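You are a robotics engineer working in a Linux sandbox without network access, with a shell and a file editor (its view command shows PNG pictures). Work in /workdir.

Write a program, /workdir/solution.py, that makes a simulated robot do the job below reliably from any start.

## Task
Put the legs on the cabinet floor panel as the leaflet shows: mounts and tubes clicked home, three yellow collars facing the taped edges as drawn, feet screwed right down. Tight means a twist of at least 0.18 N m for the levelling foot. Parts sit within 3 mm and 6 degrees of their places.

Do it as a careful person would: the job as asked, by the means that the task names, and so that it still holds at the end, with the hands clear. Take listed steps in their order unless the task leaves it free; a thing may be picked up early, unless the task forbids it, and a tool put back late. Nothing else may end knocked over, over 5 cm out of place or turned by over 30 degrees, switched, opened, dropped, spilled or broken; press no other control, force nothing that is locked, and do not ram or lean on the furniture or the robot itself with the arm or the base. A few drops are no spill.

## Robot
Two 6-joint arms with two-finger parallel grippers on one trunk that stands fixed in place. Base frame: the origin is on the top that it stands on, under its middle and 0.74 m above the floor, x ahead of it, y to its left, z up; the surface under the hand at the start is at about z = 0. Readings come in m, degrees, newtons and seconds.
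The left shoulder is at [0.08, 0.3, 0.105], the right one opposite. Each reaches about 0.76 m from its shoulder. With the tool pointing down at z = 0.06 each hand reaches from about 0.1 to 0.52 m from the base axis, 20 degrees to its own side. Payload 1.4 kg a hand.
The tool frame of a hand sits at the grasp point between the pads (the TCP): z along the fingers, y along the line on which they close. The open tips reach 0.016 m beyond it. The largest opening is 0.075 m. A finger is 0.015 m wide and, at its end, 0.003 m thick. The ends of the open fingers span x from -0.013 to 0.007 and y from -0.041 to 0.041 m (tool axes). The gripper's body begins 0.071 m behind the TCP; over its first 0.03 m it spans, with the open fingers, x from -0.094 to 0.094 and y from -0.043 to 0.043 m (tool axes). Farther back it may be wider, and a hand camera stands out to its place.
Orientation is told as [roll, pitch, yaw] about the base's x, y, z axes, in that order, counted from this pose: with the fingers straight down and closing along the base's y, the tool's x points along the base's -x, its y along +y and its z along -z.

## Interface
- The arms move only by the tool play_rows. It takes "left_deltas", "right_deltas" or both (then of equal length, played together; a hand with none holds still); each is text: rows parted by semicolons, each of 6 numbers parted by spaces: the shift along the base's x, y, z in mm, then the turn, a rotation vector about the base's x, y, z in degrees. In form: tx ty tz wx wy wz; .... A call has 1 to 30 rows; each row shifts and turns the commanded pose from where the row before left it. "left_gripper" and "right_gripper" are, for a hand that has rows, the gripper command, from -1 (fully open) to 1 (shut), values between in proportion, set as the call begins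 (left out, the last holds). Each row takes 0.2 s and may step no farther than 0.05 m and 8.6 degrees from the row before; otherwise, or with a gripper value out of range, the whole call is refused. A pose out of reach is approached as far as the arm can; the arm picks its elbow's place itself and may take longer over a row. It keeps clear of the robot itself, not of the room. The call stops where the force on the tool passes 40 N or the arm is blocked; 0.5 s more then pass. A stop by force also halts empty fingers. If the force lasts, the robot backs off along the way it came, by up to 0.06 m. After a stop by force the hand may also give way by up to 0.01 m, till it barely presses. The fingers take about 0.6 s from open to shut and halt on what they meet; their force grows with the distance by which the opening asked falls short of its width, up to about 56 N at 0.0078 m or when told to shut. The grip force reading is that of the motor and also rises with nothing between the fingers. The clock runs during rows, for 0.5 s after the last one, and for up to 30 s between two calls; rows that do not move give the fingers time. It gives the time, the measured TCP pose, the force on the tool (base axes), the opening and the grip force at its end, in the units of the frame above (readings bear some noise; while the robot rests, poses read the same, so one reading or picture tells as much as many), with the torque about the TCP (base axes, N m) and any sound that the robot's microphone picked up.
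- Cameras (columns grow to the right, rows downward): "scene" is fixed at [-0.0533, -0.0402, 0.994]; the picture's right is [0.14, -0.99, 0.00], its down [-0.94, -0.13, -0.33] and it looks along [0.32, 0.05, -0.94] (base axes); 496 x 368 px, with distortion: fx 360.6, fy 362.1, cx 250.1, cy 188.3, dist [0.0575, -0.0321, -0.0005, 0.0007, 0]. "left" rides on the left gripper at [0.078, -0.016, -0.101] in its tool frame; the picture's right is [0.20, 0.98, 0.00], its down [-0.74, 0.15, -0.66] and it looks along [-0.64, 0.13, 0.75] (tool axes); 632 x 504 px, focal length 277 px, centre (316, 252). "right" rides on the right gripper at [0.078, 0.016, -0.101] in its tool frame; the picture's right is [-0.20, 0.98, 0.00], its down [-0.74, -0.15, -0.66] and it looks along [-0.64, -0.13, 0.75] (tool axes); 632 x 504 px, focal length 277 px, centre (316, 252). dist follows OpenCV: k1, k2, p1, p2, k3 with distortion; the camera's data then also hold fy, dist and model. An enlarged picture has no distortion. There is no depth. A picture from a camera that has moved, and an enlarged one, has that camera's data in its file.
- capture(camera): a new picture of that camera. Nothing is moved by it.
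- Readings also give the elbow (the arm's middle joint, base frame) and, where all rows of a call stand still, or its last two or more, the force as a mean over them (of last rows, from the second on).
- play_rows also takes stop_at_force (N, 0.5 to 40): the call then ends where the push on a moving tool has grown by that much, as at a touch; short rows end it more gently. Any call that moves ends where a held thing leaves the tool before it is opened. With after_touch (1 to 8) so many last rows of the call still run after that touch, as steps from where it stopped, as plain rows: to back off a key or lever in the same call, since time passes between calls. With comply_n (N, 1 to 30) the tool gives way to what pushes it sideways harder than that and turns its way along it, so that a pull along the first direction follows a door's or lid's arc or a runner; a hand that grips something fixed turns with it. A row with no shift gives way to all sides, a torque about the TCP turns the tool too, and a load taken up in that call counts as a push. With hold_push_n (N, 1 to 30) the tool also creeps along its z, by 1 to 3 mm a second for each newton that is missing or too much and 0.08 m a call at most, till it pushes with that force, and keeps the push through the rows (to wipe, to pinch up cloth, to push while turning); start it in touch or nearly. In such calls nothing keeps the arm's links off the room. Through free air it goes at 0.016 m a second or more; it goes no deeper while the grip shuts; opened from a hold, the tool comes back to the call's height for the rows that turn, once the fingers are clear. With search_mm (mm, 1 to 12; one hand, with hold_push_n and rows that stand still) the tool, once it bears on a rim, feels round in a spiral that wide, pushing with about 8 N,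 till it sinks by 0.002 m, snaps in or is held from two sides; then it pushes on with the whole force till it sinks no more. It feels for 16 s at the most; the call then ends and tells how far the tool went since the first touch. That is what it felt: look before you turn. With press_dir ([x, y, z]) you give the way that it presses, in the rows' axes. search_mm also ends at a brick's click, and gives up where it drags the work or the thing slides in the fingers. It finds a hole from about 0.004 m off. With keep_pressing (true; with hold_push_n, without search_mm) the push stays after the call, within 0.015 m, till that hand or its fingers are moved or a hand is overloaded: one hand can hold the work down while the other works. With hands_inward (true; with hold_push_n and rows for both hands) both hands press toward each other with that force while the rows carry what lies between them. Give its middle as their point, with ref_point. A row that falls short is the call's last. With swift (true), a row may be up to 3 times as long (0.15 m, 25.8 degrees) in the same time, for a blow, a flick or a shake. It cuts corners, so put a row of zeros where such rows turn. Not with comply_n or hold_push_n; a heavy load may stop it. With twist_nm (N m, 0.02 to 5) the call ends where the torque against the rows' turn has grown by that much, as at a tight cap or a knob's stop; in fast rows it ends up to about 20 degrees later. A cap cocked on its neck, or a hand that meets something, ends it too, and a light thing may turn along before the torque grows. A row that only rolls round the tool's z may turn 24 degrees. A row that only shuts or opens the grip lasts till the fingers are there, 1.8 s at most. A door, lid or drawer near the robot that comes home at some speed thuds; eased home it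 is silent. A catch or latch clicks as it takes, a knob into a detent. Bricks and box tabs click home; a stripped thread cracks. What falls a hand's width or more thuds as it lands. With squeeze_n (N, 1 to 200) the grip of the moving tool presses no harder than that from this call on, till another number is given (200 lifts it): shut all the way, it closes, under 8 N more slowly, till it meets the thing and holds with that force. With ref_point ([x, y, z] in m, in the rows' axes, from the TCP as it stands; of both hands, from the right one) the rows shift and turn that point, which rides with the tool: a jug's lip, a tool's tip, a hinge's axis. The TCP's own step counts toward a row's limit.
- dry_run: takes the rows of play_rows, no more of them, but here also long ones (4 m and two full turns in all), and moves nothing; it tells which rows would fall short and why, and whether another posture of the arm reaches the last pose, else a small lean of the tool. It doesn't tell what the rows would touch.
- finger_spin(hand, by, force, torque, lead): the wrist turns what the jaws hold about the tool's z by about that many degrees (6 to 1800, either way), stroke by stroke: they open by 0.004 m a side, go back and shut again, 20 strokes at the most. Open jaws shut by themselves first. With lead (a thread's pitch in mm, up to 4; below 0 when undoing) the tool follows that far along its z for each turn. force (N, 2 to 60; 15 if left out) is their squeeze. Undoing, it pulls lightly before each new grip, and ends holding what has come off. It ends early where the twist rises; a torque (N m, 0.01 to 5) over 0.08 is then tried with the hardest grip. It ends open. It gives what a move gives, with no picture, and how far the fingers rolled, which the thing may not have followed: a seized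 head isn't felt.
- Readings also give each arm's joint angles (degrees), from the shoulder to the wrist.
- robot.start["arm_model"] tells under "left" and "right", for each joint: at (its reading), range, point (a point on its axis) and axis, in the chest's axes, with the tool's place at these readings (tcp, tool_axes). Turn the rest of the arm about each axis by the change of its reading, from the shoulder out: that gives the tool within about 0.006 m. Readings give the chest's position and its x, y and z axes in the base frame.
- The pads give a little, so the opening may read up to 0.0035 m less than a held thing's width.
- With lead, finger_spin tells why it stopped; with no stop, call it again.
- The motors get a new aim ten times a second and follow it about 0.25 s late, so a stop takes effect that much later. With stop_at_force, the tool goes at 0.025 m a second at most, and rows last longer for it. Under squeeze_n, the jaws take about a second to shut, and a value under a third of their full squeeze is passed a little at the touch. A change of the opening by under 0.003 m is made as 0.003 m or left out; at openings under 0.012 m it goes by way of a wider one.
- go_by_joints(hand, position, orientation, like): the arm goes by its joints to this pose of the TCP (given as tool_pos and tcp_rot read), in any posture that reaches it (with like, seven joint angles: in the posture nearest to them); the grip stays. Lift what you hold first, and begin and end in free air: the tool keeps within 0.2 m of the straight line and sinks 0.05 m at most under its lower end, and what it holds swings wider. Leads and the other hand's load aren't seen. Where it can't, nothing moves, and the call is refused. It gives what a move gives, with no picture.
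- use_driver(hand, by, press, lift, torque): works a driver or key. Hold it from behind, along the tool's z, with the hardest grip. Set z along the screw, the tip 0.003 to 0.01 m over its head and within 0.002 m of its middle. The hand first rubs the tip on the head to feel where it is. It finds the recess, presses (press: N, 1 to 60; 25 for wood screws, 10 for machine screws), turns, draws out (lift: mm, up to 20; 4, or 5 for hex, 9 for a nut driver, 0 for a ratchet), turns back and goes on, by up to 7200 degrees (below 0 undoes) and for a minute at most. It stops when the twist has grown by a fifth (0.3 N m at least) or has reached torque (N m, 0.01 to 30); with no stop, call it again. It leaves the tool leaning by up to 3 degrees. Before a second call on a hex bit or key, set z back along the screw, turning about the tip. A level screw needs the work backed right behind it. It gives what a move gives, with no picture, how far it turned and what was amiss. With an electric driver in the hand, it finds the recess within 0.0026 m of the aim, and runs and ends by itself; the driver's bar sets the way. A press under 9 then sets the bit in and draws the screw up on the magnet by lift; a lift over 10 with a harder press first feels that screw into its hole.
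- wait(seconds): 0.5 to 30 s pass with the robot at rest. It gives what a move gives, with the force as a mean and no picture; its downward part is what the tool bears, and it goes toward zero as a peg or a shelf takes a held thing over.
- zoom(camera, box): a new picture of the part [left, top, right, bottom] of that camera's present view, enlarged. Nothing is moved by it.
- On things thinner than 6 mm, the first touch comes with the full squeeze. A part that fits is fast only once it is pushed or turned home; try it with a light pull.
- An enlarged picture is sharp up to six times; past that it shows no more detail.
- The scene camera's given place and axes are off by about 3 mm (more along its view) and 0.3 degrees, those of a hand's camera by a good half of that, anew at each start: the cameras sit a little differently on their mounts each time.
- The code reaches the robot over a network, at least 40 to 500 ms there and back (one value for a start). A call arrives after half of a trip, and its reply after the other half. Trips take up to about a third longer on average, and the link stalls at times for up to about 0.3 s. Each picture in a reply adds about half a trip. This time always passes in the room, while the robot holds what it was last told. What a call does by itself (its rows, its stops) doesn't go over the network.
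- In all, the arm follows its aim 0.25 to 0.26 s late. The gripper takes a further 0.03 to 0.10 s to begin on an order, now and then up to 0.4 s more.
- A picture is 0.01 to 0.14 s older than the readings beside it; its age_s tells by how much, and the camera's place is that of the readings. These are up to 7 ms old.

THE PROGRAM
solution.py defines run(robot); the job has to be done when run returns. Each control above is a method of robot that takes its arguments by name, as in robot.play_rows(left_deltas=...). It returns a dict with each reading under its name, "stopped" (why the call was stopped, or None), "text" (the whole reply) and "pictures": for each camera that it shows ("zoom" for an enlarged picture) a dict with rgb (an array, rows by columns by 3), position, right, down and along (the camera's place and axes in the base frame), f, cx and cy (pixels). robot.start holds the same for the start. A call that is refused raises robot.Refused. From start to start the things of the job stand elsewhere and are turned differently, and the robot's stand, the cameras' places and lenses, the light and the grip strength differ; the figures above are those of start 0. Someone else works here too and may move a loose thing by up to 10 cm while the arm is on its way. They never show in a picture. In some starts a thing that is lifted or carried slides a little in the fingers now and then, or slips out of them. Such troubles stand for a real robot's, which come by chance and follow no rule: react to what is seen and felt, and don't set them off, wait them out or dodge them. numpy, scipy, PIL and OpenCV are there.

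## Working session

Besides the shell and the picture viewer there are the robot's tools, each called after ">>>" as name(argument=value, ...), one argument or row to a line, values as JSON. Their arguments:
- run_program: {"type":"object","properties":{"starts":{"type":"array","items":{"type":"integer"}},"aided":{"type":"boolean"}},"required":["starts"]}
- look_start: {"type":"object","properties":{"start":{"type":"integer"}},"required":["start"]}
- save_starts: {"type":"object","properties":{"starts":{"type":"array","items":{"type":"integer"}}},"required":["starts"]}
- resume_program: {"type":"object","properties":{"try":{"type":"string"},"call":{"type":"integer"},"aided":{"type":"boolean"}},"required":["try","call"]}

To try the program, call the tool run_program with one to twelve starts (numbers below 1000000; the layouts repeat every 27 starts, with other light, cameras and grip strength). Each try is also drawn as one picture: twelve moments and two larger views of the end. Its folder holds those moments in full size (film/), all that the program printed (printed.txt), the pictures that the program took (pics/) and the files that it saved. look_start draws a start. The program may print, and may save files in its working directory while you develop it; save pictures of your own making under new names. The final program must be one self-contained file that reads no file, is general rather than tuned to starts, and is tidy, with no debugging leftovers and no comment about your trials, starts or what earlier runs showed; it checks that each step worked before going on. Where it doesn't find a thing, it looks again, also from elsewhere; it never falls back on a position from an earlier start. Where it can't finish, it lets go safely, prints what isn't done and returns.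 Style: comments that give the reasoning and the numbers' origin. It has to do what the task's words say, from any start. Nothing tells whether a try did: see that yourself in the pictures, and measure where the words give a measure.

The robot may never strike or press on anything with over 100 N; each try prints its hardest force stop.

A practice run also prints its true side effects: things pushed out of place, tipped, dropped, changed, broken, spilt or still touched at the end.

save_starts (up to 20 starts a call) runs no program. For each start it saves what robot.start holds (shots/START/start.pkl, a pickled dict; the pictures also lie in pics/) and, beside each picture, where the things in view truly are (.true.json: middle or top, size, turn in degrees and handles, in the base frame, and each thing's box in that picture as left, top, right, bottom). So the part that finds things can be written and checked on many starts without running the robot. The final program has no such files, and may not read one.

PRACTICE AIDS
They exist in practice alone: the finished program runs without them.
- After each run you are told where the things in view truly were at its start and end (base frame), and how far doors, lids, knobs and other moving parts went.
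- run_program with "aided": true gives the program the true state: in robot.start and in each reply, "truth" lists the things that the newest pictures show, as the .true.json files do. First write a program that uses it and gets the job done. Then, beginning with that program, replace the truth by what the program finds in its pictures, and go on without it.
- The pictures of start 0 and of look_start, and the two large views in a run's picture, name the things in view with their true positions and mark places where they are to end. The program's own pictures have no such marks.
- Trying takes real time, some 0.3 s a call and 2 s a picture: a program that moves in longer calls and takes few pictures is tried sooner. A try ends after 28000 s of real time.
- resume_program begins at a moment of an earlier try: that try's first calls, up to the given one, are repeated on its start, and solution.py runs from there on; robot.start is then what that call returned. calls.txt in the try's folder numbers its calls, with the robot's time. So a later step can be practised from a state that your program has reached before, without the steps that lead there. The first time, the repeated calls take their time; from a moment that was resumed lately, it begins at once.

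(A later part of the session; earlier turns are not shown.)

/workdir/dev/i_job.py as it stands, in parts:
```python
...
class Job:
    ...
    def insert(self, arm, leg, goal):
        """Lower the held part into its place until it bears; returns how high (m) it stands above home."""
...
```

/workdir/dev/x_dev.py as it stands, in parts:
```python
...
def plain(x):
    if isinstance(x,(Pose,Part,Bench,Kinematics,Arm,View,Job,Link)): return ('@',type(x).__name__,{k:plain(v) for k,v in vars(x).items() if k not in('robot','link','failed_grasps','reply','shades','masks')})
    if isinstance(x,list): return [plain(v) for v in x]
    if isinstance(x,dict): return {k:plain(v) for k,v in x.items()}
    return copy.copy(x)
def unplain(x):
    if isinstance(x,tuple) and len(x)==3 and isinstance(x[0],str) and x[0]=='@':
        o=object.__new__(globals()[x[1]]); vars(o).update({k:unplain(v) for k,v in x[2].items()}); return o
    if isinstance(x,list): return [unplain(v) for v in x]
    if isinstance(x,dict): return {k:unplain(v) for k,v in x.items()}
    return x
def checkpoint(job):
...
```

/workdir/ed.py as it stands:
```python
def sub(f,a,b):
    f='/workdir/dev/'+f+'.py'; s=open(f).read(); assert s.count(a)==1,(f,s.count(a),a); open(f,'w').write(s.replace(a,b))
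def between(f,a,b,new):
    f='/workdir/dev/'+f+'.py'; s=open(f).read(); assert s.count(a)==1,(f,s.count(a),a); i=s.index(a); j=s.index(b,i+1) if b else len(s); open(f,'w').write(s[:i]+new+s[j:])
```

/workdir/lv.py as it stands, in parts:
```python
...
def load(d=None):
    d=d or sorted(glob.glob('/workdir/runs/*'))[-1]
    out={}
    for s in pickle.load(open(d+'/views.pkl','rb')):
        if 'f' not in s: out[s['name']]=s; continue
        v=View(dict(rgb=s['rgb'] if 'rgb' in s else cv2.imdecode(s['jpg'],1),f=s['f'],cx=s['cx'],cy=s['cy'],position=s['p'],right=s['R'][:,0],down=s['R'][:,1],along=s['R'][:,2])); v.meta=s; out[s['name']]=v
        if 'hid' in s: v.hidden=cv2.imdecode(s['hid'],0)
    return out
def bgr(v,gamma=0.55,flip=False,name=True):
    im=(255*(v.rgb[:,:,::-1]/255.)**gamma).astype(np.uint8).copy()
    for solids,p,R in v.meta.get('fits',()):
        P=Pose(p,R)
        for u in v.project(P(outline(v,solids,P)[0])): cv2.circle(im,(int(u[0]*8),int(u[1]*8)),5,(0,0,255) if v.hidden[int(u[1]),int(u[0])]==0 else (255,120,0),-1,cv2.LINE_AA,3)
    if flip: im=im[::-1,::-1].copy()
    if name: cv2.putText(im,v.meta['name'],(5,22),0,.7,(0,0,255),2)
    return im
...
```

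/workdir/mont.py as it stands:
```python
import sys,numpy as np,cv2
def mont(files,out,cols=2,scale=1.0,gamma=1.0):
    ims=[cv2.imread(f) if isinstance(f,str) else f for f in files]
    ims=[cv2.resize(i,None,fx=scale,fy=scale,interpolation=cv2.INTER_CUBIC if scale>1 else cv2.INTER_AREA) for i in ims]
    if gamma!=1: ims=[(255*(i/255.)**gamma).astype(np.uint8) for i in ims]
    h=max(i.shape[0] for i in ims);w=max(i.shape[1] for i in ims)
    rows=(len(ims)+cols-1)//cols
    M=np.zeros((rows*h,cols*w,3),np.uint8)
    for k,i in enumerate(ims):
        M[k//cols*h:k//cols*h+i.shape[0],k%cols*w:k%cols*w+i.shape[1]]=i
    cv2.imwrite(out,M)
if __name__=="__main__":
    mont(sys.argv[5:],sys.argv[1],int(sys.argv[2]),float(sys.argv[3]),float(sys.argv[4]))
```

```bash
cd /workdir; for n in 1 2 3 4 5 6 7 8 9 10 11 12; do echo == $n; grep "MOVE\|TROUBLE\|pop\|stopped\|^survey\|^end" runs/034_start$n/log.txt | sed 's/  */ /g; s/; the commanded.*//; s/ t [0-9.]* / /' | cut -c1-130 | head -30; done
```

```text
== 1
survey 15 15 [('c', 481, 391, 1), ('c', 413, 427, 0), ('c', 414, 344, 1), ('m', 152, 448, -1), ('m', 250, 463, -1), ('m', 272, 353
MOVE mount 1 left 0.0 [272.38 352.51 -0.61] lean 0 plans 0
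MOVE mount 2 left 1.0 [152.16 447.79 -0.58] lean 15 plans 0
MOVE mount 0 left 1.7 [250.17 462.65 -0.53] lean 25 plans 0
TROUBLE there is no mount within reach
end 177 cpu 116 real 530
== 2
survey 15 15 [('c', 469, 325, 1), ('c', 457, 424, 0), ('c', 389, 316, 2), ('m', 170, 435, 0), ('t', 376, -56, 0), ('f', 87, -105, 
MOVE mount 3 left 0.2 [295.61 339.85 -1.1 ] lean 0 plans 0
MOVE mount 2 left 0.3 [184.91 339.84 -1.27] lean 10 plans 0
MOVE mount 1 left 0.7 [308.29 428.71 -0.64] lean 20 plans 0
MOVE mount 0 left 1.3 [169.95 434.69 -0.24] lean 25 plans 0
MOVE tube 2 right 0.6 [ 379.5 -120.1 -0.92] lean 8 plans 0
MOVE tube 3 left 0.7 [375.57 -56.42 -0.01] lean 20 plans 0
MOVE tube 1 left 2.0 [469.01 -59.64 -0.12] lean 35 plans 0
MOVE tube 0 right 2.4 [548.16 -60.99 -1.1 ] lean 35 plans 0
MOVE collar 3 left 1.1 [388.52 315.61 1.79] lean 8 plans 0
MOVE collar 2 left 2.0 [457.37 423.7 -0.26] lean 15 plans 0
MOVE collar 0 left 3.1 [469.17 325.31 1.06] lean 35 plans 0
TROUBLE the fingers missed a fitted collar
survey 4 4 [('f', 287, -70, 0), ('f', 246, -172, 0), ('f', 187, -66, 0), ('f', 87, -105, 1)]
TROUBLE the fingers missed a fitted collar
survey 4 4 [('f', 287, -70, 0), ('f', 187, -66, 0), ('f', 246, -172, 0), ('f', 87, -105, 1)]
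TROUBLE the fingers missed a fitted collar
survey 4 4 [('f', 287, -70, 0), ('f', 246, -172, 0), ('f', 187, -66, 0), ('f', 87, -105, 1)]
TROUBLE the fingers missed a fitted collar
survey 4 4 [('f', 287, -70, -1), ('f', 246, -172, 0), ('f', 187, -66, 0), ('f', 87, -105, 1)]
TROUBLE the fingers missed a fitted collar
survey 4 4 [('f', 287, -70, -1), ('f', 187, -66, 0), ('f', 246, -171, 0), ('f', 87, -105, 1)]
 ! 974 stopped : stopped in row 1 (left hand): the held thing left the tool
TROUBLE stopped in row 1 (left hand): the held thing left the tool
survey 4 4 [('f', 287, -70, 0), ('f', 187, -66, 0), ('f', 246, -172, 0), ('f', 87, -105, 2)]
TROUBLE the fingers missed a fitted collar
survey 4 4 [('f', 287, -70, 0), ('f', 246, -172, 0), ('f', 187, -66, 0), ('f', 87, -105, 1)]
TROUBLE the fingers missed a fitted collar
survey 4 4 [('f', 286, -70, 0), ('f', 246, -171, 1), ('f', 187, -66, 0), ('f', 87, -106, 0)]
TROUBLE the fingers missed a fitted collar
== 3
survey 15 15 [('c', 420, 243, 2), ('c', 492, 237, 1), ('c', 443, 346, -1), ('m', 210, 279, 0), ('m', 319, 325, 0), ('t', 469, -147
MOVE mount 2 left 0.2 [318.88 324.92 -0.12] lean 8 plans 0
MOVE mount 3 left 0.4 [209.96 279.16 -0.01] lean 10 plans 0
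MOVE mount 1 left 0.4 [123.21 194.47 -1.14] lean 8 plans 0
 ! 166 stopped : stopped in row 10 (left hand): the arm was blocked (forearm on something outside)
TROUBLE stopped in row 10 (left hand): the arm was blocked (forearm on something outside)
survey 13 13 [('c', 422, 243, -1), ('c', 444, 347, 0), ('c', 493, 235, 0), ('t', 383, -160, 0), ('t', 394, -259, 0), ('t', 469, -1
MOVE mount 1 left 0.4 [123.17 194.44 -0.55] lean 8 plans 0
 ! 193 stopped : stopped in row 11 (left hand): the arm was blocked (forearm on something outside)
TROUBLE stopped in row 11 (left hand): the arm was blocked (forearm on something outside)
survey 13 13 [('c', 421, 242, 0), ('c', 444, 348, 0), ('c', 494, 236, 0), ('t', 383, -161, 0), ('t', 394, -259, 0), ('t', 470, -14
MOVE mount 1 left 0.4 [123.1 194.35 -0.19] lean 8 plans 0
 ! 220 stopped : stopped in row 11 (left hand): the arm was blocked (forearm on something outside)
TROUBLE stopped in row 11 (left hand): the arm was blocked (forearm on something outside)
survey 13 13 [('c', 422, 242, -1), ('c', 441, 346, 0), ('c', 493, 239, 0), ('t', 383, -161, 0), ('t', 393, -258, 1), ('t', 470, -1
MOVE mount 1 left 0.4 [123.34 194.6 -1.73] lean 8 plans 0
 ! 247 stopped : stopped in row 11 (left hand): the arm was blocked (forearm on something outside)
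TROUBLE stopped in row 11 (left hand): the arm was blocked (forearm on something outside)
survey 13 13 [('c', 421, 242, -1), ('c', 444, 348, 0), ('c', 494, 238, 0), ('t', 383, -161, 0), ('t', 394, -259, 0), ('t', 469, -1
MOVE mount 1 left 0.4 [123.17 194.48 -0.66] lean 8 plans 0
 ! 274 stopped : stopped in row 10 (left hand): the arm was blocked (forearm on something outside)
TROUBLE stopped in row 10 (left hand): the arm was blocked (forearm on something outside)
survey 13 13 [('c', 422, 242, -1), ('c', 445, 349, -1), ('c', 491, 238, 0), ('t', 383, -161, 0), ('t', 394, -259, 0), ('f', 307, -
MOVE mount 1 left 0.4 [123.1 194.53 -1.13] lean 8 plans 0
 ! 301 stopped : stopped in row 11 (left hand): the arm was blocked (forearm on something outside)
TROUBLE stopped in row 11 (left hand): the arm was blocked (forearm on something outside)
survey 13 13 [('c', 422, 242, -1), ('c', 441, 346, -1), ('c', 492, 235, -1), ('t', 383, -161, 0), ('t', 394, -259, 0), ('f', 307, 
MOVE mount 1 left 0.4 [123.17 194.48 -0.78] lean 8 plans 0
 ! 328 stopped : stopped in row 11 (left hand): the arm was blocked (forearm on something outside)
TROUBLE stopped in row 11 (left hand): the arm was blocked (forearm on something outside)
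== 4
survey 15 15 [('c', 467, 327, 0), ('c', 373, 328, -1), ('c', 402, 236, 1), ('m', 288, 252, 0), ('t', 466, -140, -1), ('t', 370, -1
MOVE mount 2 left 0.2 [287.55 252.41 -0.36] lean 0 plans 0
MOVE mount 1 left 0.4 [144.38 173.17 -0.71] lean 8 plans 0
MOVE mount 0 left 1.6 [247.9 352.29 -0.46] lean 20 plans 0
MOVE mount 3 left 2.0 [178.49 262.58 -0.63] lean 20 plans 0
MOVE tube 2 right 0.1 [ 381.15 -244.57 0.24] lean 8 plans 0
MOVE tube 0 right 0.7 [ 465.81 -139.83 -0.91] lean 20 plans 0
MOVE tube 3 right 1.0 [ 513.86 -221.46 -1.36] lean 25 plans 0
MOVE tube 1 left 2.2 [ 370.08 -158.08 -1.37] lean 35 plans 0
MOVE collar 3 left 0.7 [372.76 327.57 -0.68] lean 8 plans 0
MOVE collar 2 left 1.5 [466.85 327.21 -0.13] lean 25 plans 0
MOVE collar None left 4.6 [401.65 235.99 1.32] lean 0 plans 0
MOVE collar 0 right 2.4 [315.44 56.7 18. ] lean 25 plans 0
MOVE foot 2 right 0.4 [ 244.76 -244.38 0.11] lean 15 plans 0
MOVE foot 3 left 0.4 [ 203.93 -154.78 -1.68] lean 15 plans 0
MOVE foot 1 left 0.8 [ 108.74 -162.26 1.76] lean 20 plans 0
MOVE foot 0 right 1.1 [ 289.62 -134.72 -0.32] lean 25 plans 0
 ! 931 heard : pop
end 1033 cpu 101 real 2122
== 5
survey 15 15 [('c', 491, 342, 0), ('c', 413, 447, -1), ('c', 404, 336, 2), ('m', 230, 443, -1), ('m', 180, 345, -1), ('t', 392, -5
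MOVE mount 1 left 0.1 [288.34 352.92 -0.96] lean 0 plans 0
MOVE mount 3 left 0.4 [180.16 345.06 -0.51] lean 0 plans 0
MOVE mount 2 left 0.9 [230.17 443.22 -1.09] lean 15 plans 0
TROUBLE a mount isn't where it was
survey 13 13 [('c', 492, 344, -1), ('c', 411, 447, -1), ('c', 405, 339, 0), ('t', 392, -131, 0), ('f', 133, -24, 1), ('t', 392, -5
MOVE mount 2 left 0.1 [238.43 346.57 0.41] lean 0 plans 0
MOVE mount 0 left 1.2 [322.88 445.71 -0.05] lean 20 plans 0
MOVE tube 1 left 0.7 [391.52 -51.51 1.11] lean 20 plans 0
MOVE tube 2 right 0.4 [ 392.21 -130.79 -0.16] lean 15 plans 0
MOVE tube 3 left 2.2 [461.47 -64.31 0.53] lean 35 plans 0
MOVE tube 0 right 1.6 [ 457.08 -127.87 -0.1 ] lean 30 plans 0
MOVE collar 2 left 0.4 [405.44 338.73 0.19] lean 8 plans 0
MOVE collar 3 left 1.9 [411.09 447.02 -0.72] lean 0 plans 0
MOVE collar 0 left 2.7 [491.7 343.84 -0.52] lean 15 plans 0
TROUBLE the collar can't be made out in the fingers
survey 5 5 [('f', 294, -58, 1), ('c', 295, 132, 17), ('f', 291, -140, 1), ('f', 133, -24, 1), ('f', 213, -172, 0)]
MOVE collar 0 left 2.1 [295.25 132.12 17.43] lean 20 plans 0
TROUBLE the left hand is held up 15 mm short
end 514 cpu 72 real 829
== 6
survey 15 15 [('c', 357, 356, 1), ('c', 484, 221, 1), ('c', 428, 223, 1), ('m', 246, 327, 1), ('m', 281, 242, 1), ('m', 162, 329, 
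MOVE mount 2 left 0.0 [280.78 242.02 0.79] lean 0 plans 0
MOVE mount 1 left 0.2 [155.16 234.97 0.91] lean 0 plans 0
MOVE mount 0 left 0.6 [245.87 326.8 1.07] lean 15 plans 0
MOVE mount 3 left 9.7 [161.76 329.16 0.34] lean 20 plans 2
 ! 167 stopped : stopped in row 21 (left hand): the force on the tool passed its limit at 40 N (the readings are from after the st
TROUBLE stopped in row 21 (left hand): the force on the tool passed its limit at 40 N (the readings are from after the stop)
end 167 cpu 70 real 408
== 7
survey 15 15 [('c', 381, 332, 2), ('c', 498, 362, 1), ('c', 466, 426, 1), ('m', 174, 430, -1), ('t', 476, 53, 0), ('f', 252, -49, 
MOVE mount 3 left 0.1 [294.16 334.09 -0.33] lean 0 plans 0
TROUBLE a mount isn't where it was
survey 15 15 [('c', 383, 333, 0), ('c', 499, 361, 0), ('t', 475, -32, 1), ('f', 308, -155, -1), ('c', 466, 425, 0), ('f', 253, -49
MOVE mount 3 left 0.2 [292.96 363.19 0.12] lean 0 plans 0
MOVE mount 2 left 0.2 [201.83 339.49 0.12] lean 10 plans 0
MOVE mount 1 left 1.1 [175.24 438.93 -0.42] lean 20 plans 0
MOVE mount 0 left 1.1 [275.91 448.45 0.02] lean 20 plans 0
MOVE tube 2 right 0.2 [ 396.99 -117. -0.61] lean 8 plans 0
MOVE tube 3 left 0.7 [476.48 53.19 -0.87] lean 20 plans 0
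MOVE tube 0 right 1.0 [ 486.77 -147.01 -0.88] lean 25 plans 0
MOVE tube 1 left 1.5 [474.63 -31.53 0.72] lean 30 plans 0
MOVE collar 2 left 0.5 [466.44 425.18 0.29] lean 8 plans 0
MOVE collar 0 left 0.8 [498.69 360.52 -0.12] lean 15 plans 0
TROUBLE the left hand is held up 16 mm short
end 415 cpu 70 real 673
== 8
survey 15 15 [('c', 479, 332, -1), ('c', 428, 215, 1), ('c', 515, 161, 0), ('m', 315, 340, 0), ('m', 324, 241, 0), ('m', 191, 346,
MOVE mount 1 left 0.2 [170.77 233.01 -0.11] lean 0 plans 0
MOVE mount 2 left 0.3 [315.3 340.42 -0.28] lean 0 plans 0
MOVE mount 0 left 0.9 [324.14 240.53 -0.02] lean 20 plans 0
MOVE mount 3 left 2.8 [191.24 345.54 -0.76] lean 10 plans 0
MOVE tube 2 right 0.0 [ 408.83 -251.33 -1.01] lean 0 plans 0
MOVE tube 0 right 0.4 [ 491.88 -149.34 -0.06] lean 15 plans 0
MOVE tube 3 right 0.7 [ 520.11 -237.39 -2.21] lean 20 plans 0
MOVE tube 1 left 3.4 [ 409.77 -140.58 -0.06] lean 42 plans 0
MOVE collar 3 left 2.2 [428.31 215.12 1.47] lean 8 plans 0
TROUBLE the fingers missed a collar
end 339 cpu 56 real 578
== 9
survey 14 15 [('c', 475, 324, 1), ('c', 492, 263, 0), ('c', 432, 239, 2), ('m', 306, 352, -1), ('m', 330, 245, 0), ('m', 208, 309,
survey 14 15 [('c', 476, 325, 0), ('c', 492, 263, 0), ('m', 208, 308, 0), ('c', 433, 240, 0), ('m', 306, 352, 0), ('m', 330, 245, 
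MOVE mount 2 left 0.2 [329.77 245.2 -0.33] lean 8 plans 0
MOVE mount 3 left 0.3 [127.32 145.51 -0.26] lean 0 plans 0
MOVE mount 1 left 0.4 [207.97 308.12 0.13] lean 8 plans 0
MOVE mount 0 left 2.2 [306.19 351.77 0.36] lean 25 plans 0
MOVE tube 2 right 0.2 [ 397.52 -245.17 -1.41] lean 8 plans 0
MOVE tube 3 right 1.0 [ 490.78 -217.36 -2.47] lean 25 plans 0
MOVE tube 0 right 1.0 [ 468.81 -141.66 -0.78] lean 25 plans 0
MOVE tube 1 left 3.4 [ 386.99 -157.14 0.08] lean 42 plans 0
MOVE collar 2 left 1.2 [433.47 240.05 0.24] lean 20 plans 0
MOVE collar 3 left 1.4 [475.61 324.96 0.29] lean 15 plans 0
MOVE collar None left 5.6 [491.74 263.24 0.06] lean 30 plans 0
MOVE collar 0 right 1.6 [179.73 22.68 0. ] lean 30 plans 0
MOVE foot 3 left 0.3 [ 128.39 -140.79 -0.45] lean 8 plans 0
MOVE foot 2 right 0.6 [ 173.4 -234.03 -1.01] lean 15 plans 0
MOVE foot 0 right 1.5 [ 287.36 -230.16 -0.21] lean 30 plans 0
TROUBLE the right hand is held up 5 mm short
survey 1 1 [('f', 305, -146, -1)]
MOVE foot 1 left 4.0 [ 304.69 -145.58 -1.05] lean 20 plans 0
end 1166 cpu 116 real 1889
== 10
survey 15 15 [('c', 484, 276, 1), ('c', 418, 324, -1), ('c', 417, 252, 1), ('m', 272, 336, 0), ('t', 491, -139, 1), ('m', 148, 338
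MOVE mount 1 left 0.0 [283.8 253.86 0.06] lean 0 plans 0
MOVE mount 2 left 0.1 [271.94 335.88 -0.48] lean 0 plans 0
TROUBLE a mount isn't where it was
survey 13 14 [('c', 420, 323, -1), ('c', 485, 278, 1), ('f', 288, -149, 0), ('t', 375, -249, 0), ('t', 492, -140, 0), ('t', 381, -
survey 13 14 [('c', 419, 322, 1), ('c', 486, 275, 1), ('t', 492, -139, 0), ('t', 373, -249, 1), ('t', 379, -155, 1), ('t', 489, -2
MOVE mount 2 left 0.1 [245.66 286.05 -0.5 ] lean 0 plans 0
TROUBLE a collar isn't where it was
survey 13 14 [('c', 485, 278, 0), ('c', 419, 323, 0), ('f', 287, -149, 0), ('t', 374, -249, 0), ('t', 491, -140, 0), ('t', 380, -1
survey 13 14 [('c', 419, 322, 0), ('c', 484, 275, 2), ('t', 379, -155, 0), ('t', 492, -139, 0), ('t', 374, -249, 1), ('t', 489, -2
MOVE mount 2 left 0.1 [245.4 285.84 -1. ] lean 0 plans 0
MOVE mount 3 left 0.6 [164.82 256.44 -0.47] lean 10 plans 0
MOVE mount None left 12.2 [148.85 336.99 -0.38] lean 0 plans 2
end 297 cpu 121 real 622
== 11
survey 15 15 [('c', 490, 322, 1), ('c', 485, 431, 0), ('c', 397, 342, 1), ('m', 203, 434, -1), ('m', 304, 318, 0), ('m', 326, 427,
MOVE mount 1 left 0.0 [304.49 318.18 -0.46] lean 0 plans 0
MOVE mount 3 left 0.2 [325.91 426.66 -0.23] lean 0 plans 0
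MOVE mount 0 left 1.7 [202.82 433.59 -1.01] lean 25 plans 0
MOVE mount 2 left 2.3 [168.97 316.12 -1.71] lean 0 plans 0
MOVE tube 2 right 0.4 [ 378.33 -112.68 -0.27] lean 8 plans 0
MOVE tube 0 right 0.7 [ 470.98 -154.87 -0.25] lean 20 plans 0
MOVE tube 3 left 0.7 [379.18 -44.63 0.45] lean 20 plans 0
MOVE tube 1 left 1.1 [472.85 6.58 -0.14] lean 25 plans 0
MOVE collar 2 left 0.3 [397.49 341.95 1.23] lean 8 plans 0
MOVE collar 3 left 1.1 [484.96 431.07 -0.29] lean 8 plans 0
MOVE collar 0 left 1.5 [490.3 322.33 1.16] lean 15 plans 0
TROUBLE the fingers missed a collar
end 413 cpu 60 real 662
== 12
survey 15 15 [('c', 496, 238, 2), ('c', 429, 439, 0), ('c', 399, 318, 1), ('t', 369, -44, 0), ('m', 194, 354, 0), ('m', 298, 353, 
MOVE mount 2 left 0.2 [298.2 352.74 -0.26] lean 0 plans 0
MOVE mount 1 left 0.4 [194.34 354.38 -0.35] lean 0 plans 0
TROUBLE a mount isn't where it was
survey 13 14 [('c', 497, 237, -1), ('c', 428, 439, 0), ('c', 399, 319, 1), ('m', 274, 333, 0), ('t', 368, -44, -1), ('t', 492, -56
survey 13 14 [('c', 495, 238, 2), ('c', 428, 439, 0), ('c', 398, 319, 1), ('m', 274, 333, 0), ('t', 477, -166, 0), ('t', 492, -56,
MOVE mount 3 left 0.1 [273.82 333.13 -0.25] lean 0 plans 0
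MOVE mount 1 left 1.3 [321.09 455.06 -0.01] lean 20 plans 0
TROUBLE there is no mount within reach
survey 11 12 [('c', 497, 237, 0), ('c', 428, 439, 0), ('c', 399, 319, 0), ('t', 367, -43, 0), ('t', 491, -56, 0), ('t', 375, -145,
survey 11 12 [('c', 496, 238, 1), ('c', 428, 438, 1), ('c', 398, 319, 1), ('t', 476, -166, 0), ('t', 492, -54, -1), ('t', 368, -43
TROUBLE there is no mount within reach
survey 11 12 [('c', 498, 237, 0), ('c', 429, 439, 0), ('c', 399, 320, 0), ('t', 368, -44, 0), ('t', 375, -146, 0), ('t', 492, -56,
survey 11 12 [('c', 496, 238, 2), ('c', 428, 438, 1), ('c', 399, 318, 1), ('t', 476, -166, 0), ('t', 492, -55, 0), ('t', 369, -44,
TROUBLE there is no mount within reach
survey 11 12 [('c', 498, 237, 0), ('c', 428, 439, 0), ('c', 399, 319, 1), ('t', 368, -45, 0), ('t', 492, -56, 0), ('t', 376, -147,
survey 11 12 [('c', 496, 238, 2), ('c', 428, 438, 2), ('c', 399, 319, 1), ('t', 476, -166, 0), ('t', 492, -56, 1), ('t', 369, -44,
TROUBLE there is no mount within reach
survey 11 12 [('c', 498, 237, -1), ('c', 429, 439, 0), ('c', 398, 319, 1), ('t', 368, -44, 0), ('t', 492, -56, 0), ('t', 376, -146
survey 11 12 [('c', 496, 238, 2), ('c', 428, 438, 1), ('c', 399, 319, 1), ('t', 476, -166, 0), ('t', 492, -56, 0), ('t', 369, -44,
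TROUBLE there is no mount within reach
survey 11 12 [('c', 497, 237, -1), ('c', 429, 438, 0), ('c', 398, 320, 1), ('t', 368, -44, 0), ('t', 492, -56, 0), ('t', 375, -146
survey 11 12 [('c', 496, 238, 2), ('c', 428, 438, 1), ('c', 399, 319, 1), ('t', 476, -166, 0), ('t', 492, -54, -1), ('t', 368, -43
TROUBLE there is no mount within reach
survey 11 12 [('c', 498, 237, -1), ('c', 429, 438, 0), ('c', 399, 319, 1), ('t', 368, -44, 0), ('t', 491, -56, 0), ('t', 376, -146
survey 11 12 [('c', 496, 238, 2), ('c', 428, 438, 1), ('c', 399, 319, 1), ('t', 476, -166, 1), ('t', 492, -56, 0), ('t', 369, -44,
TROUBLE there is no mount within reach
survey 11 12 [('c', 497, 237, -1), ('c', 428, 438, 0), ('c', 399, 319, 1), ('t', 368, -45, 0), ('t', 375, -146, 0), ('t', 492, -56
survey 11 12 [('c', 496, 238, 1), ('c', 428, 438, 1), ('c', 398, 318, 1), ('t', 477, -166, 0), ('t', 494, -56, 0), ('t', 369, -44,
TROUBLE there is no mount within reach
```

```bash
cd /workdir; python3 - <<'E'
import sys; sys.path.insert(0,'/workdir')
from ed import *
sub('x_dev',"    if isinstance(x,list): return [plain(v) for v in x]\n","    if isinstance(x,list): return [plain(v) for v in x]\n    if isinstance(x,tuple): return tuple(plain(v) for v in x)\n")
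sub('x_dev',"    if isinstance(x,list): return [unplain(v) for v in x]\n","    if isinstance(x,list): return [unplain(v) for v in x]\n    if isinstance(x,tuple): return tuple(unplain(v) for v in x)\n")
E
for n in 5 7 8 11; do echo == $n; grep -B12 -A1 "TROUBLE the" runs/034_start$n/log.txt | sed 's/  */ /g' | cut -c1-150; done; echo; grep -h "^   grip" runs/034_start*/log.txt | awk '{print $2}' | sort -n | uniq -c | tr '\n' ' '
```

```text
== 5
 loose 0.84 0.3 [0.07 0.07 2.96] 2.4
 grip 0.042 [-1.7 -0.4 -0.4] [ 1.03 -0.71 1.69]
 held 0.61 0.21 [-0.74 0.71 0.67] [-0.82 0.19 0.02] y 0.43
 panel 0.88 1.48 [0.48 1.57 0.33] -0.14
 aim (0, 0) [ 0.19 -0.44 45.06]
 sunk 54 [ 0.22 0.43 -0.55] [ 1.3 -2.8 8.3]
 home -0.2 [ 1.3 -2.8 8.3] 8
@ 450 cpu 66 real 740
MOVE collar 0 left 2.7 [491.7 343.84 -0.52] lean 15 t 688.8 plans 0
 loose 0.85 0.28 [-1.46 -1.35 0.18] -1.4
 grip 0.0426 [-1.4 0.8 1.5] [-1.75 -0.47 1.12]
 held 0.39 0.19 [-10.82 1.18 7.38] [-0.84 -7.67 -1.54] y 1.01
TROUBLE the collar can't be made out in the fingers
@ 471 cpu 67 real 765
 panel again [331.75 130.68 18. ] 3.2 0.81
 held 0.47 0.18 [-10.28 0.15 4.88] [-0.29 -3.61 -0.97] y 0.13
survey 5 5 [('f', 294, -58, 1), ('c', 295, 132, 17), ('f', 291, -140, 1), ('f', 133, -24, 1), ('f', 213, -172, 0)]
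MOVE collar 0 left 2.1 [295.25 132.12 17.43] lean 20 t 764.0 plans 0
 loose 0.74 0.29 [-0.99 -4.06 -2.68] 1.7
TROUBLE the left hand is held up 15 mm short
@ 514 cpu 72 real 829
== 7
MOVE collar 2 left 0.5 [466.44 425.18 0.29] lean 8 t 515.5 plans 0
 loose 0.73 0.3 [-4.22 2.47 3.52] 0.1
 loose 0.75 0.31 [-0.26 -0.33 0.87] 0.2
 grip 0.0418 [ 0.1 -0.6 -0.5] [ 0.14 -0.44 2.04]
 held 0.74 0.21 [-1.54 -0.14 3.46] [ 0.45 -1.5 -0.25] y 0.03
 panel 0.98 1.45 [ 1.4 -0.1 0.06] 0.31
 aim (0, 0) [ 0.03 0.03 45.34]
 sunk 54 [0.12 0.04 0.73] [ 0.2 -0.9 7. ]
 home 0.8 [ 0.2 -0.9 7. ] 8
@ 404 cpu 68 real 661
MOVE collar 0 left 0.8 [498.69 360.52 -0.12] lean 15 t 563.2 plans 0
 loose 0.72 0.28 [-1.41 1.5 0.6 ] 0.1
TROUBLE the left hand is held up 16 mm short
@ 415 cpu 70 real 673
== 8
 aim (0, 0) [-0.17 0.08 24.6 ]
 sunk 34 [ 0.6 -0.39 1.46] [ 0. -1.1 6. ]
 press 8 [-0.3 -0.5 11.2] 114.5 7
 press 16 [-0.7 0.2 19.6] 112.1 7
 press 22 [-1.2 0.7 21.7] 105.4 7
 ! 324 heard : snap
 press 27 [ 0.7 0.5 25.4] 103.7 8
 home -1.2 [-0.7 0. 8. ] 8
@ 326 cpu 52 real 557
MOVE collar 3 left 2.2 [428.31 215.12 1.47] lean 8 t 487.3 plans 0
 loose 0.9 0.31 [0.45 0.99 0.59] 1.1
 grip 0.0 [-1.6 0.6 -0.5] [ 0.1 -0.96 2.48]
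TROUBLE the fingers missed a collar
@ 339 cpu 56 real 578
== 11
 loose 0.8 0.29 [ 0.87 -0.2 0.99] -4.2
 grip 0.0415 [1.8 0.8 1.9] [-0.58 0.11 1.79]
 held 0.75 0.2 [ 0.16 -0.13 -0.86] [-0.35 -0.23 -1.06] y -0.2
 panel 0.95 1.82 [ 1.6 0.69 -0.21] -0.25
 aim (0, 0) [ 0.8 0.1 44.85]
 sunk 19 [ 0.05 1.08 30.41] [ 1.9 -0.3 4.9]
 press 8 [ 1.8 -0.9 13.4] 131.2 8
 home 29.0 [ 0.7 -0.7 3.6] 8
@ 403 cpu 59 real 650
MOVE collar 0 left 1.5 [490.3 322.33 1.16] lean 15 t 574.8 plans 0
 loose 0.73 0.29 [ 0.32 0.44 -0.16] -0.2
 grip 0.0525 [4.3 1.3 2. ] [-0.4 0.96 -0.28]
TROUBLE the fingers missed a collar
@ 413 cpu 60 real 662

      1 0.0       1 0.0336       1 0.0337       1 0.0338       1 0.0339       2 0.034       1 0.0341       1 0.0342       2 0.0343       1 0.0345       1 0.0346       3 0.0347       8 0.0348       2 0.0349       3 0.035       5 0.0415       1 0.0416       1 0.0417       3 0.0418       2 0.0419       2 0.042       1 0.0421       2 0.0422       1 0.0424       2 0.0425       1 0.0426       4 0.0428       1 0.043       2 0.0431       7 0.0432       4 0.0433       9 0.0434       3 0.0435       3 0.0436       5 0.0437       1 0.0438       1 0.052       1 0.0525       2 0.0526       3 0.0528       1 0.0529       1 0.053 
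```

```bash
cd /workdir; cat > t13.py <<'E'
from lv import *
ims=[]
for n in (5,7,11):
    V=load(f'/workdir/runs/034_start{n}'); names=[k for k in V if 'loose' in k or 'held' in k]
    for k in names[-(4 if n==5 else 1):]: ims.append(bgr(V[k],flip=True))
mont(ims,'v/a.png',3,1)
E
python3 t13.py; ls runs/034_start7/film
```

```text
00_0s.png
01_25s.png
02_49s.png
03_74s.png
04_117s.png
05_162s.png
06_191s.png
07_242s.png
08_306s.png
09_388s.png
10_483s.png
11_578s.png
```

View /workdir/v/a.png

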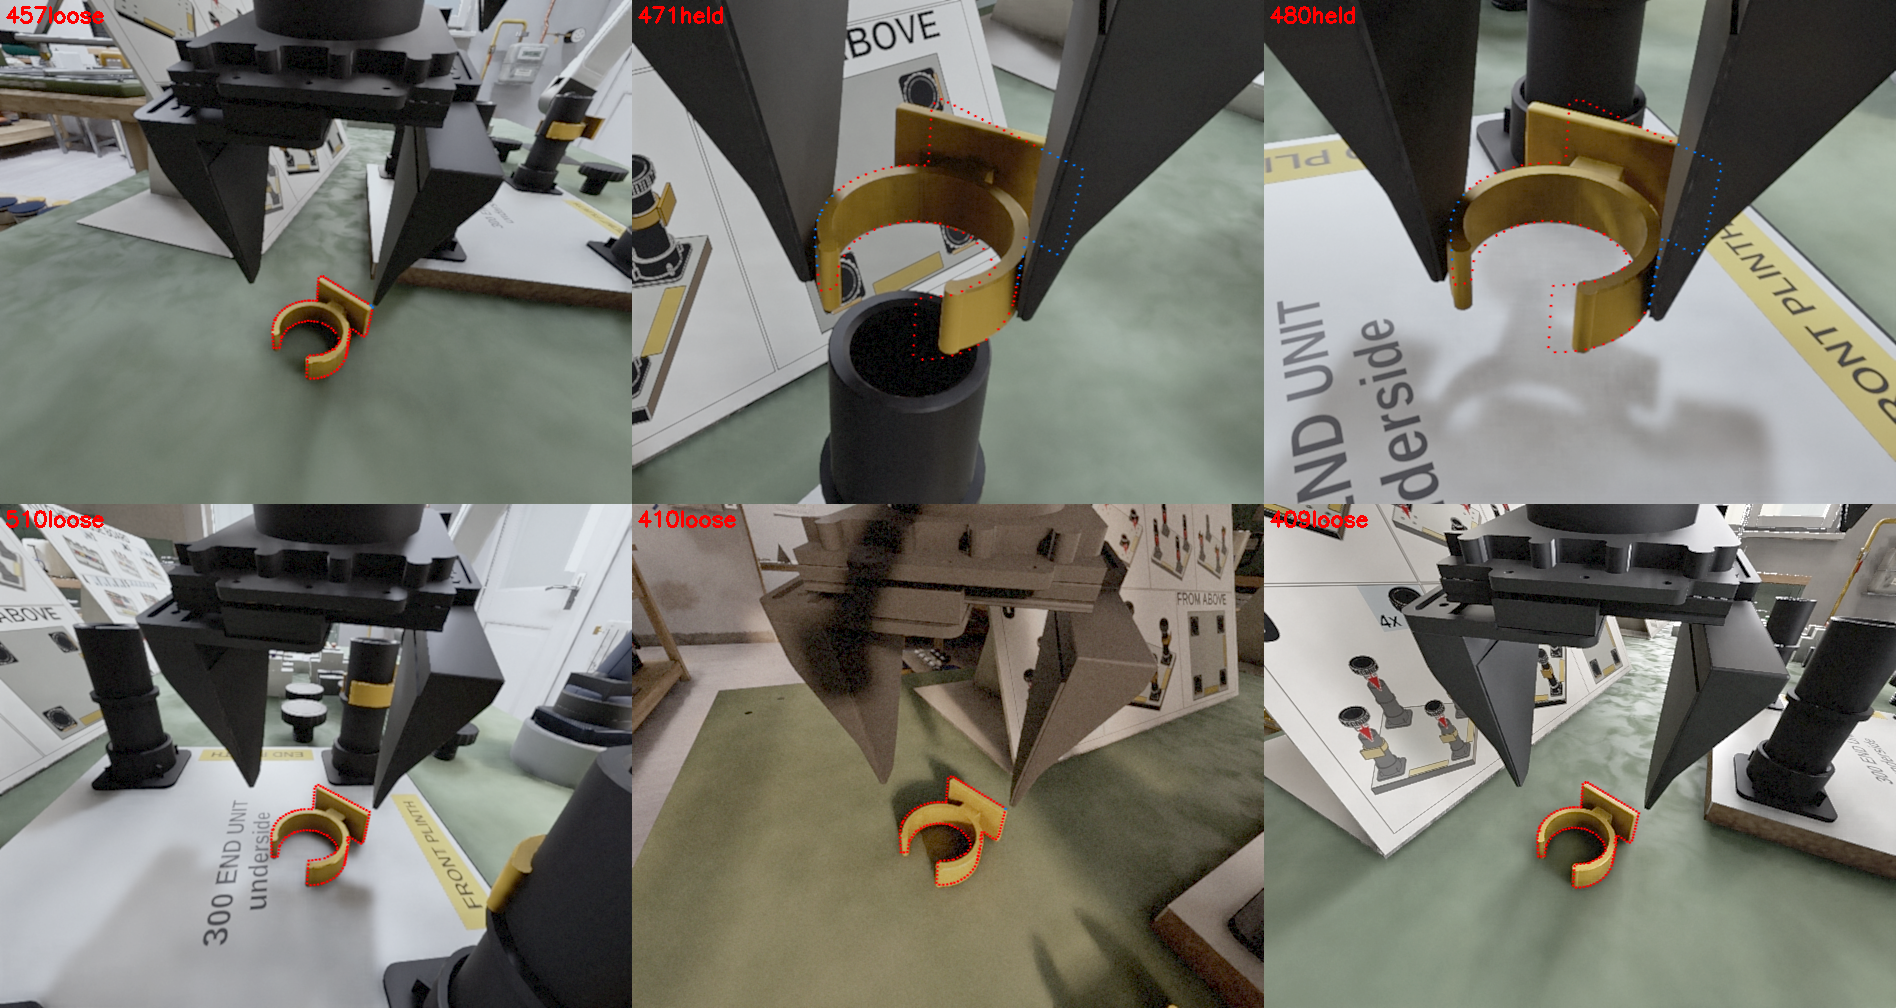

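```bash
cd /workdir; for n in 1 6 10; do echo == $n; grep -v "^survey" runs/034_start$n/log.txt | sed 's/  */ /g' | grep -B100 Traceback | tail -$((n==1?18:16)) | cut -c1-260; done; tail -12 runs/034_start6/calls.txt | cut -c1-200
```

```text
== 1
 aim (0, 0) [-1.27 -0.69 13.32]
 sunk 14 [ 0.1 -1.78 8. ] [ 1.2 -1.3 3.4]
 aim (1.5, 0) [ 1.39 -0.5 12.6 ]
 sunk 19 [ 1.34 -0.69 -0.11] [-0.7 0. 4.5]
 press 8 [-0.8 1. 9.7] 40.3 2
 press 16 [ 1. -0.3 18.2] 38.1 2
 press 22 [-2.3 0.3 23.1] 34.7 2
 ! 169 heard : snap
 press 27 [ 0.2 -0.4 24.6] 29.2 3
 home -3.8 [-2.8 0.9 7.3] 3
@ 171 cpu 29 real 344
 ! 172 left hand would fall short : row 17 (row 17: the arm would meet the robot's body; short by 0.008 m and 0.0 degrees; no clear posture reaches the last pose from here; it does with the tool turned by [-9.0, 12.0, 0.0] degrees about
 ! 173 left hand would fall short : row 12, 13, 14, 15, 16, 17 (row 12: the arm would meet the robot's body; short by 0.023 m and 3.0 degrees; another posture of the arm reaches the last pose)
 ! 176 right hand would fall short : row 13, 14, 15, 16, 17 (row 13: the arm would meet the other arm; short by 0.01 m and 1.0 degrees; no clear posture reaches the last pose from here)
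 ! 177 right hand would fall short : row 13, 14, 15, 16, 17 (row 13: the arm would meet the other arm; short by 0.005 m and 0.0 degrees; no clear posture reaches the last pose from here)
TROUBLE there is no mount within reach
@ 177 cpu 116 real 530
Traceback (most recent call last):
== 6
 aim (0, 0) [-0.18 -0.97 11.49]
 sunk 19 [ 0.5 -0.59 1.3 ] [ 0.3 -0.6 2.7]
 press 8 [ 3.9 -2.4 12. ] 43.4 2
 press 16 [ 0. 0.1 16.3] 42.1 2
 press 23 [ 1.3 0. 22.3] 39.1 2
 ! 160 heard : snap
 press 28 [ 1.5 -1. 26.7] 37.1 3
 home -1.6 [-3.1 3.8 4. ] 3
@ 162 cpu 32 real 312
 ! 163 left hand would fall short : row 17 (row 17: the arm would meet the robot's body; short by 0.004 m and 0.0 degrees; no clear posture reaches the last pose from here; it does with the tool turned by [-11.0, 10.0, -1.0] degrees abo
MOVE mount 3 left 9.7 [161.76 329.16 0.34] lean 20 t 242.4 plans 2
 ! 167 stopped : stopped in row 21 (left hand): the force on the tool passed its limit at 40 N (the readings are from after the stop); the commanded pose is now the measured one
 ! 167 the left forearm leant on something, up to 5 N : 
TROUBLE stopped in row 21 (left hand): the force on the tool passed its limit at 40 N (the readings are from after the stop); the commanded pose is now the measured one
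@ 167 cpu 70 real 408
Traceback (most recent call last):
== 10
 panel 0.95 0.56 [-0.71 -0.23 1.09] 0.01
 aim (0, 0) [ 0.48 0.27 11.74]
 sunk 19 [1.28 0.21 0.49] [-0.1 -0.8 4. ]
 press 8 [ 0.4 -0.3 12.1] 42.4 2
 press 16 [-1. -0.5 18.5] 41.7 2
 press 22 [-1.1 -0.4 24.5] 40.9 2
 ! 273 heard : snap
 press 26 [ 0.7 -1. 26.6] 39.3 3
 home -0.2 [-0.5 -0.5 6.5] 3
@ 275 cpu 68 real 504
MOVE mount None left 12.2 [148.85 336.99 -0.38] lean 0 t 464.7 plans 2
 loose 1.0 0.24 [1.98 0.9 0.02] -0.5
 grip 0.0434 [-0.1 0.1 -0.6] [-0.59 -0.39 0.35]
 held 0.72 0.18 [-1.65 0.8 1.75] [-0.2 -3.2 0.21] y 0.67
@ 297 cpu 121 real 622
Traceback (most recent call last):
156 234.3 s play_rows
157 235.7 s play_rows
158 237.1 s play_rows
159 238.3 s play_rows
160 239.5 s play_rows
161 241.4 s play_rows
162 242.4 s play_rows
163 244.5 s dry_run
164 274.6 s dry_run
165 274.8 s dry_run
166 277.0 s play_rows
167 281.8 s play_rows
```

View /workdir/runs/034_start3/film.png

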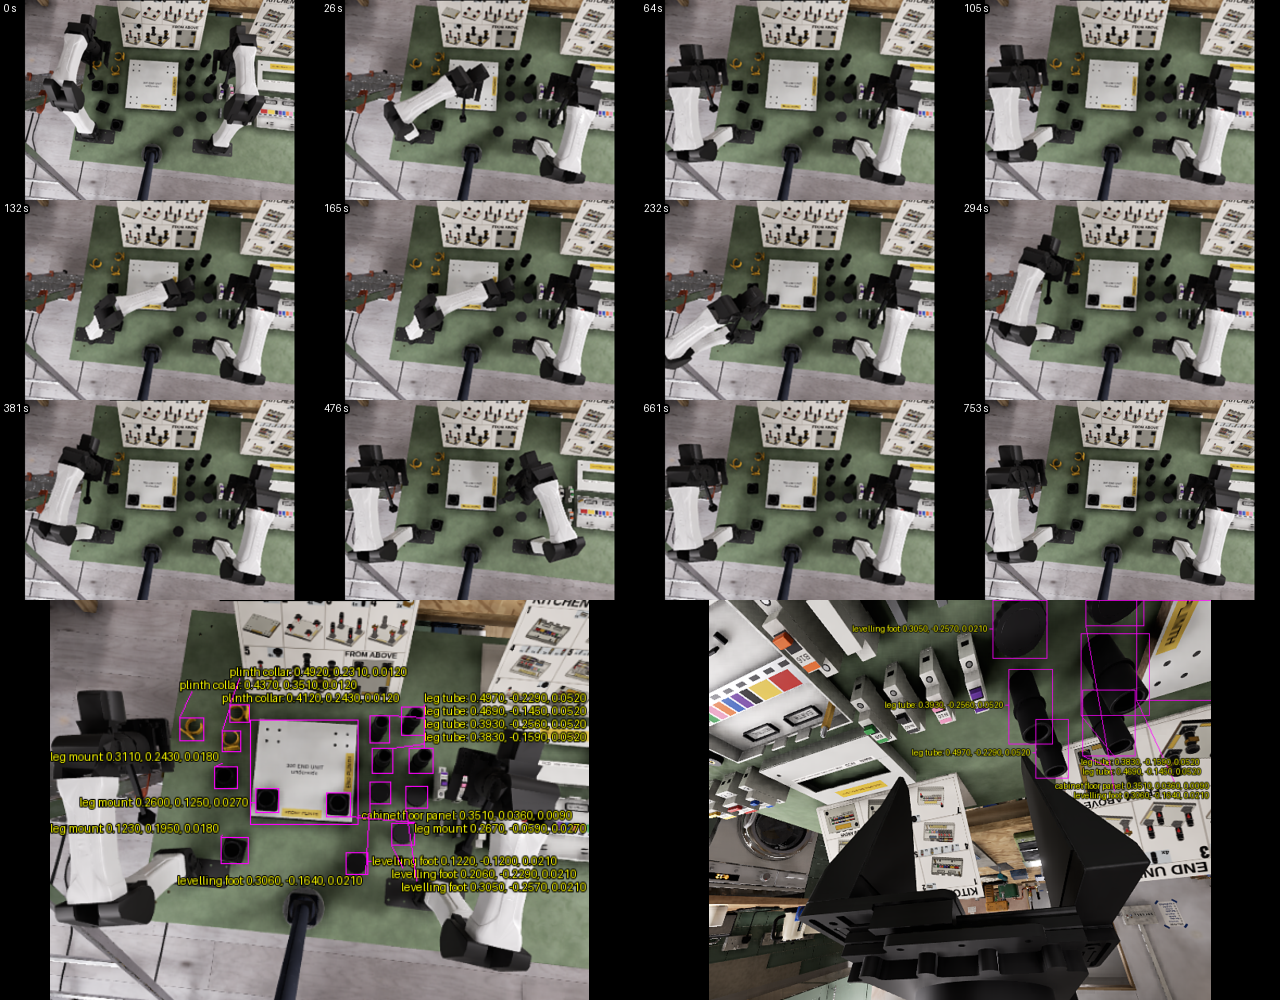

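```bash
cd /workdir; ls; ls dev; wc -l dev/[a-j]_*.py dev/x_dev.py; ls runs | tail -30
```

```text
bx.sh
dev
ed.py
lg.sh
lv.py
mont.py
old
pics
plot.py
rs.sh
runs
shots
solution.py
start0
t.py
t10.py
t11.py
t12.py
t13.py
t2.py
t3.py
t4.py
t5.py
t6.py
t7.py
t8.py
t9.py
v
a_geom.py
b_kin.py
c_holes.py
d_fit.py
e0.py
e1.py
e2.py
e3.py
e4.py
e5.py
e6.py
e7.py
e8.py
e9.py
e_parts.py
f_arm.py
g_survey.py
h_plan.py
i_job.py
r.py
x_dev.py
   131 dev/a_geom.py
   133 dev/b_kin.py
    77 dev/c_holes.py
   185 dev/d_fit.py
    36 dev/e_parts.py
   264 dev/f_arm.py
   185 dev/g_survey.py
   233 dev/h_plan.py
   641 dev/i_job.py
    52 dev/x_dev.py
  1937 total
018_start1
019_start0
020_start0
021_start0
022_start0
023_start0
024_start0
025_start0
026_start0
027_start0
028_start1
028_start2
028_start3
029_start3
030_start3
031_start3
032_start3
033_start1
034_start1
034_start10
034_start11
034_start12
034_start2
034_start3
034_start4
034_start5
034_start6
034_start7
034_start8
034_start9
```

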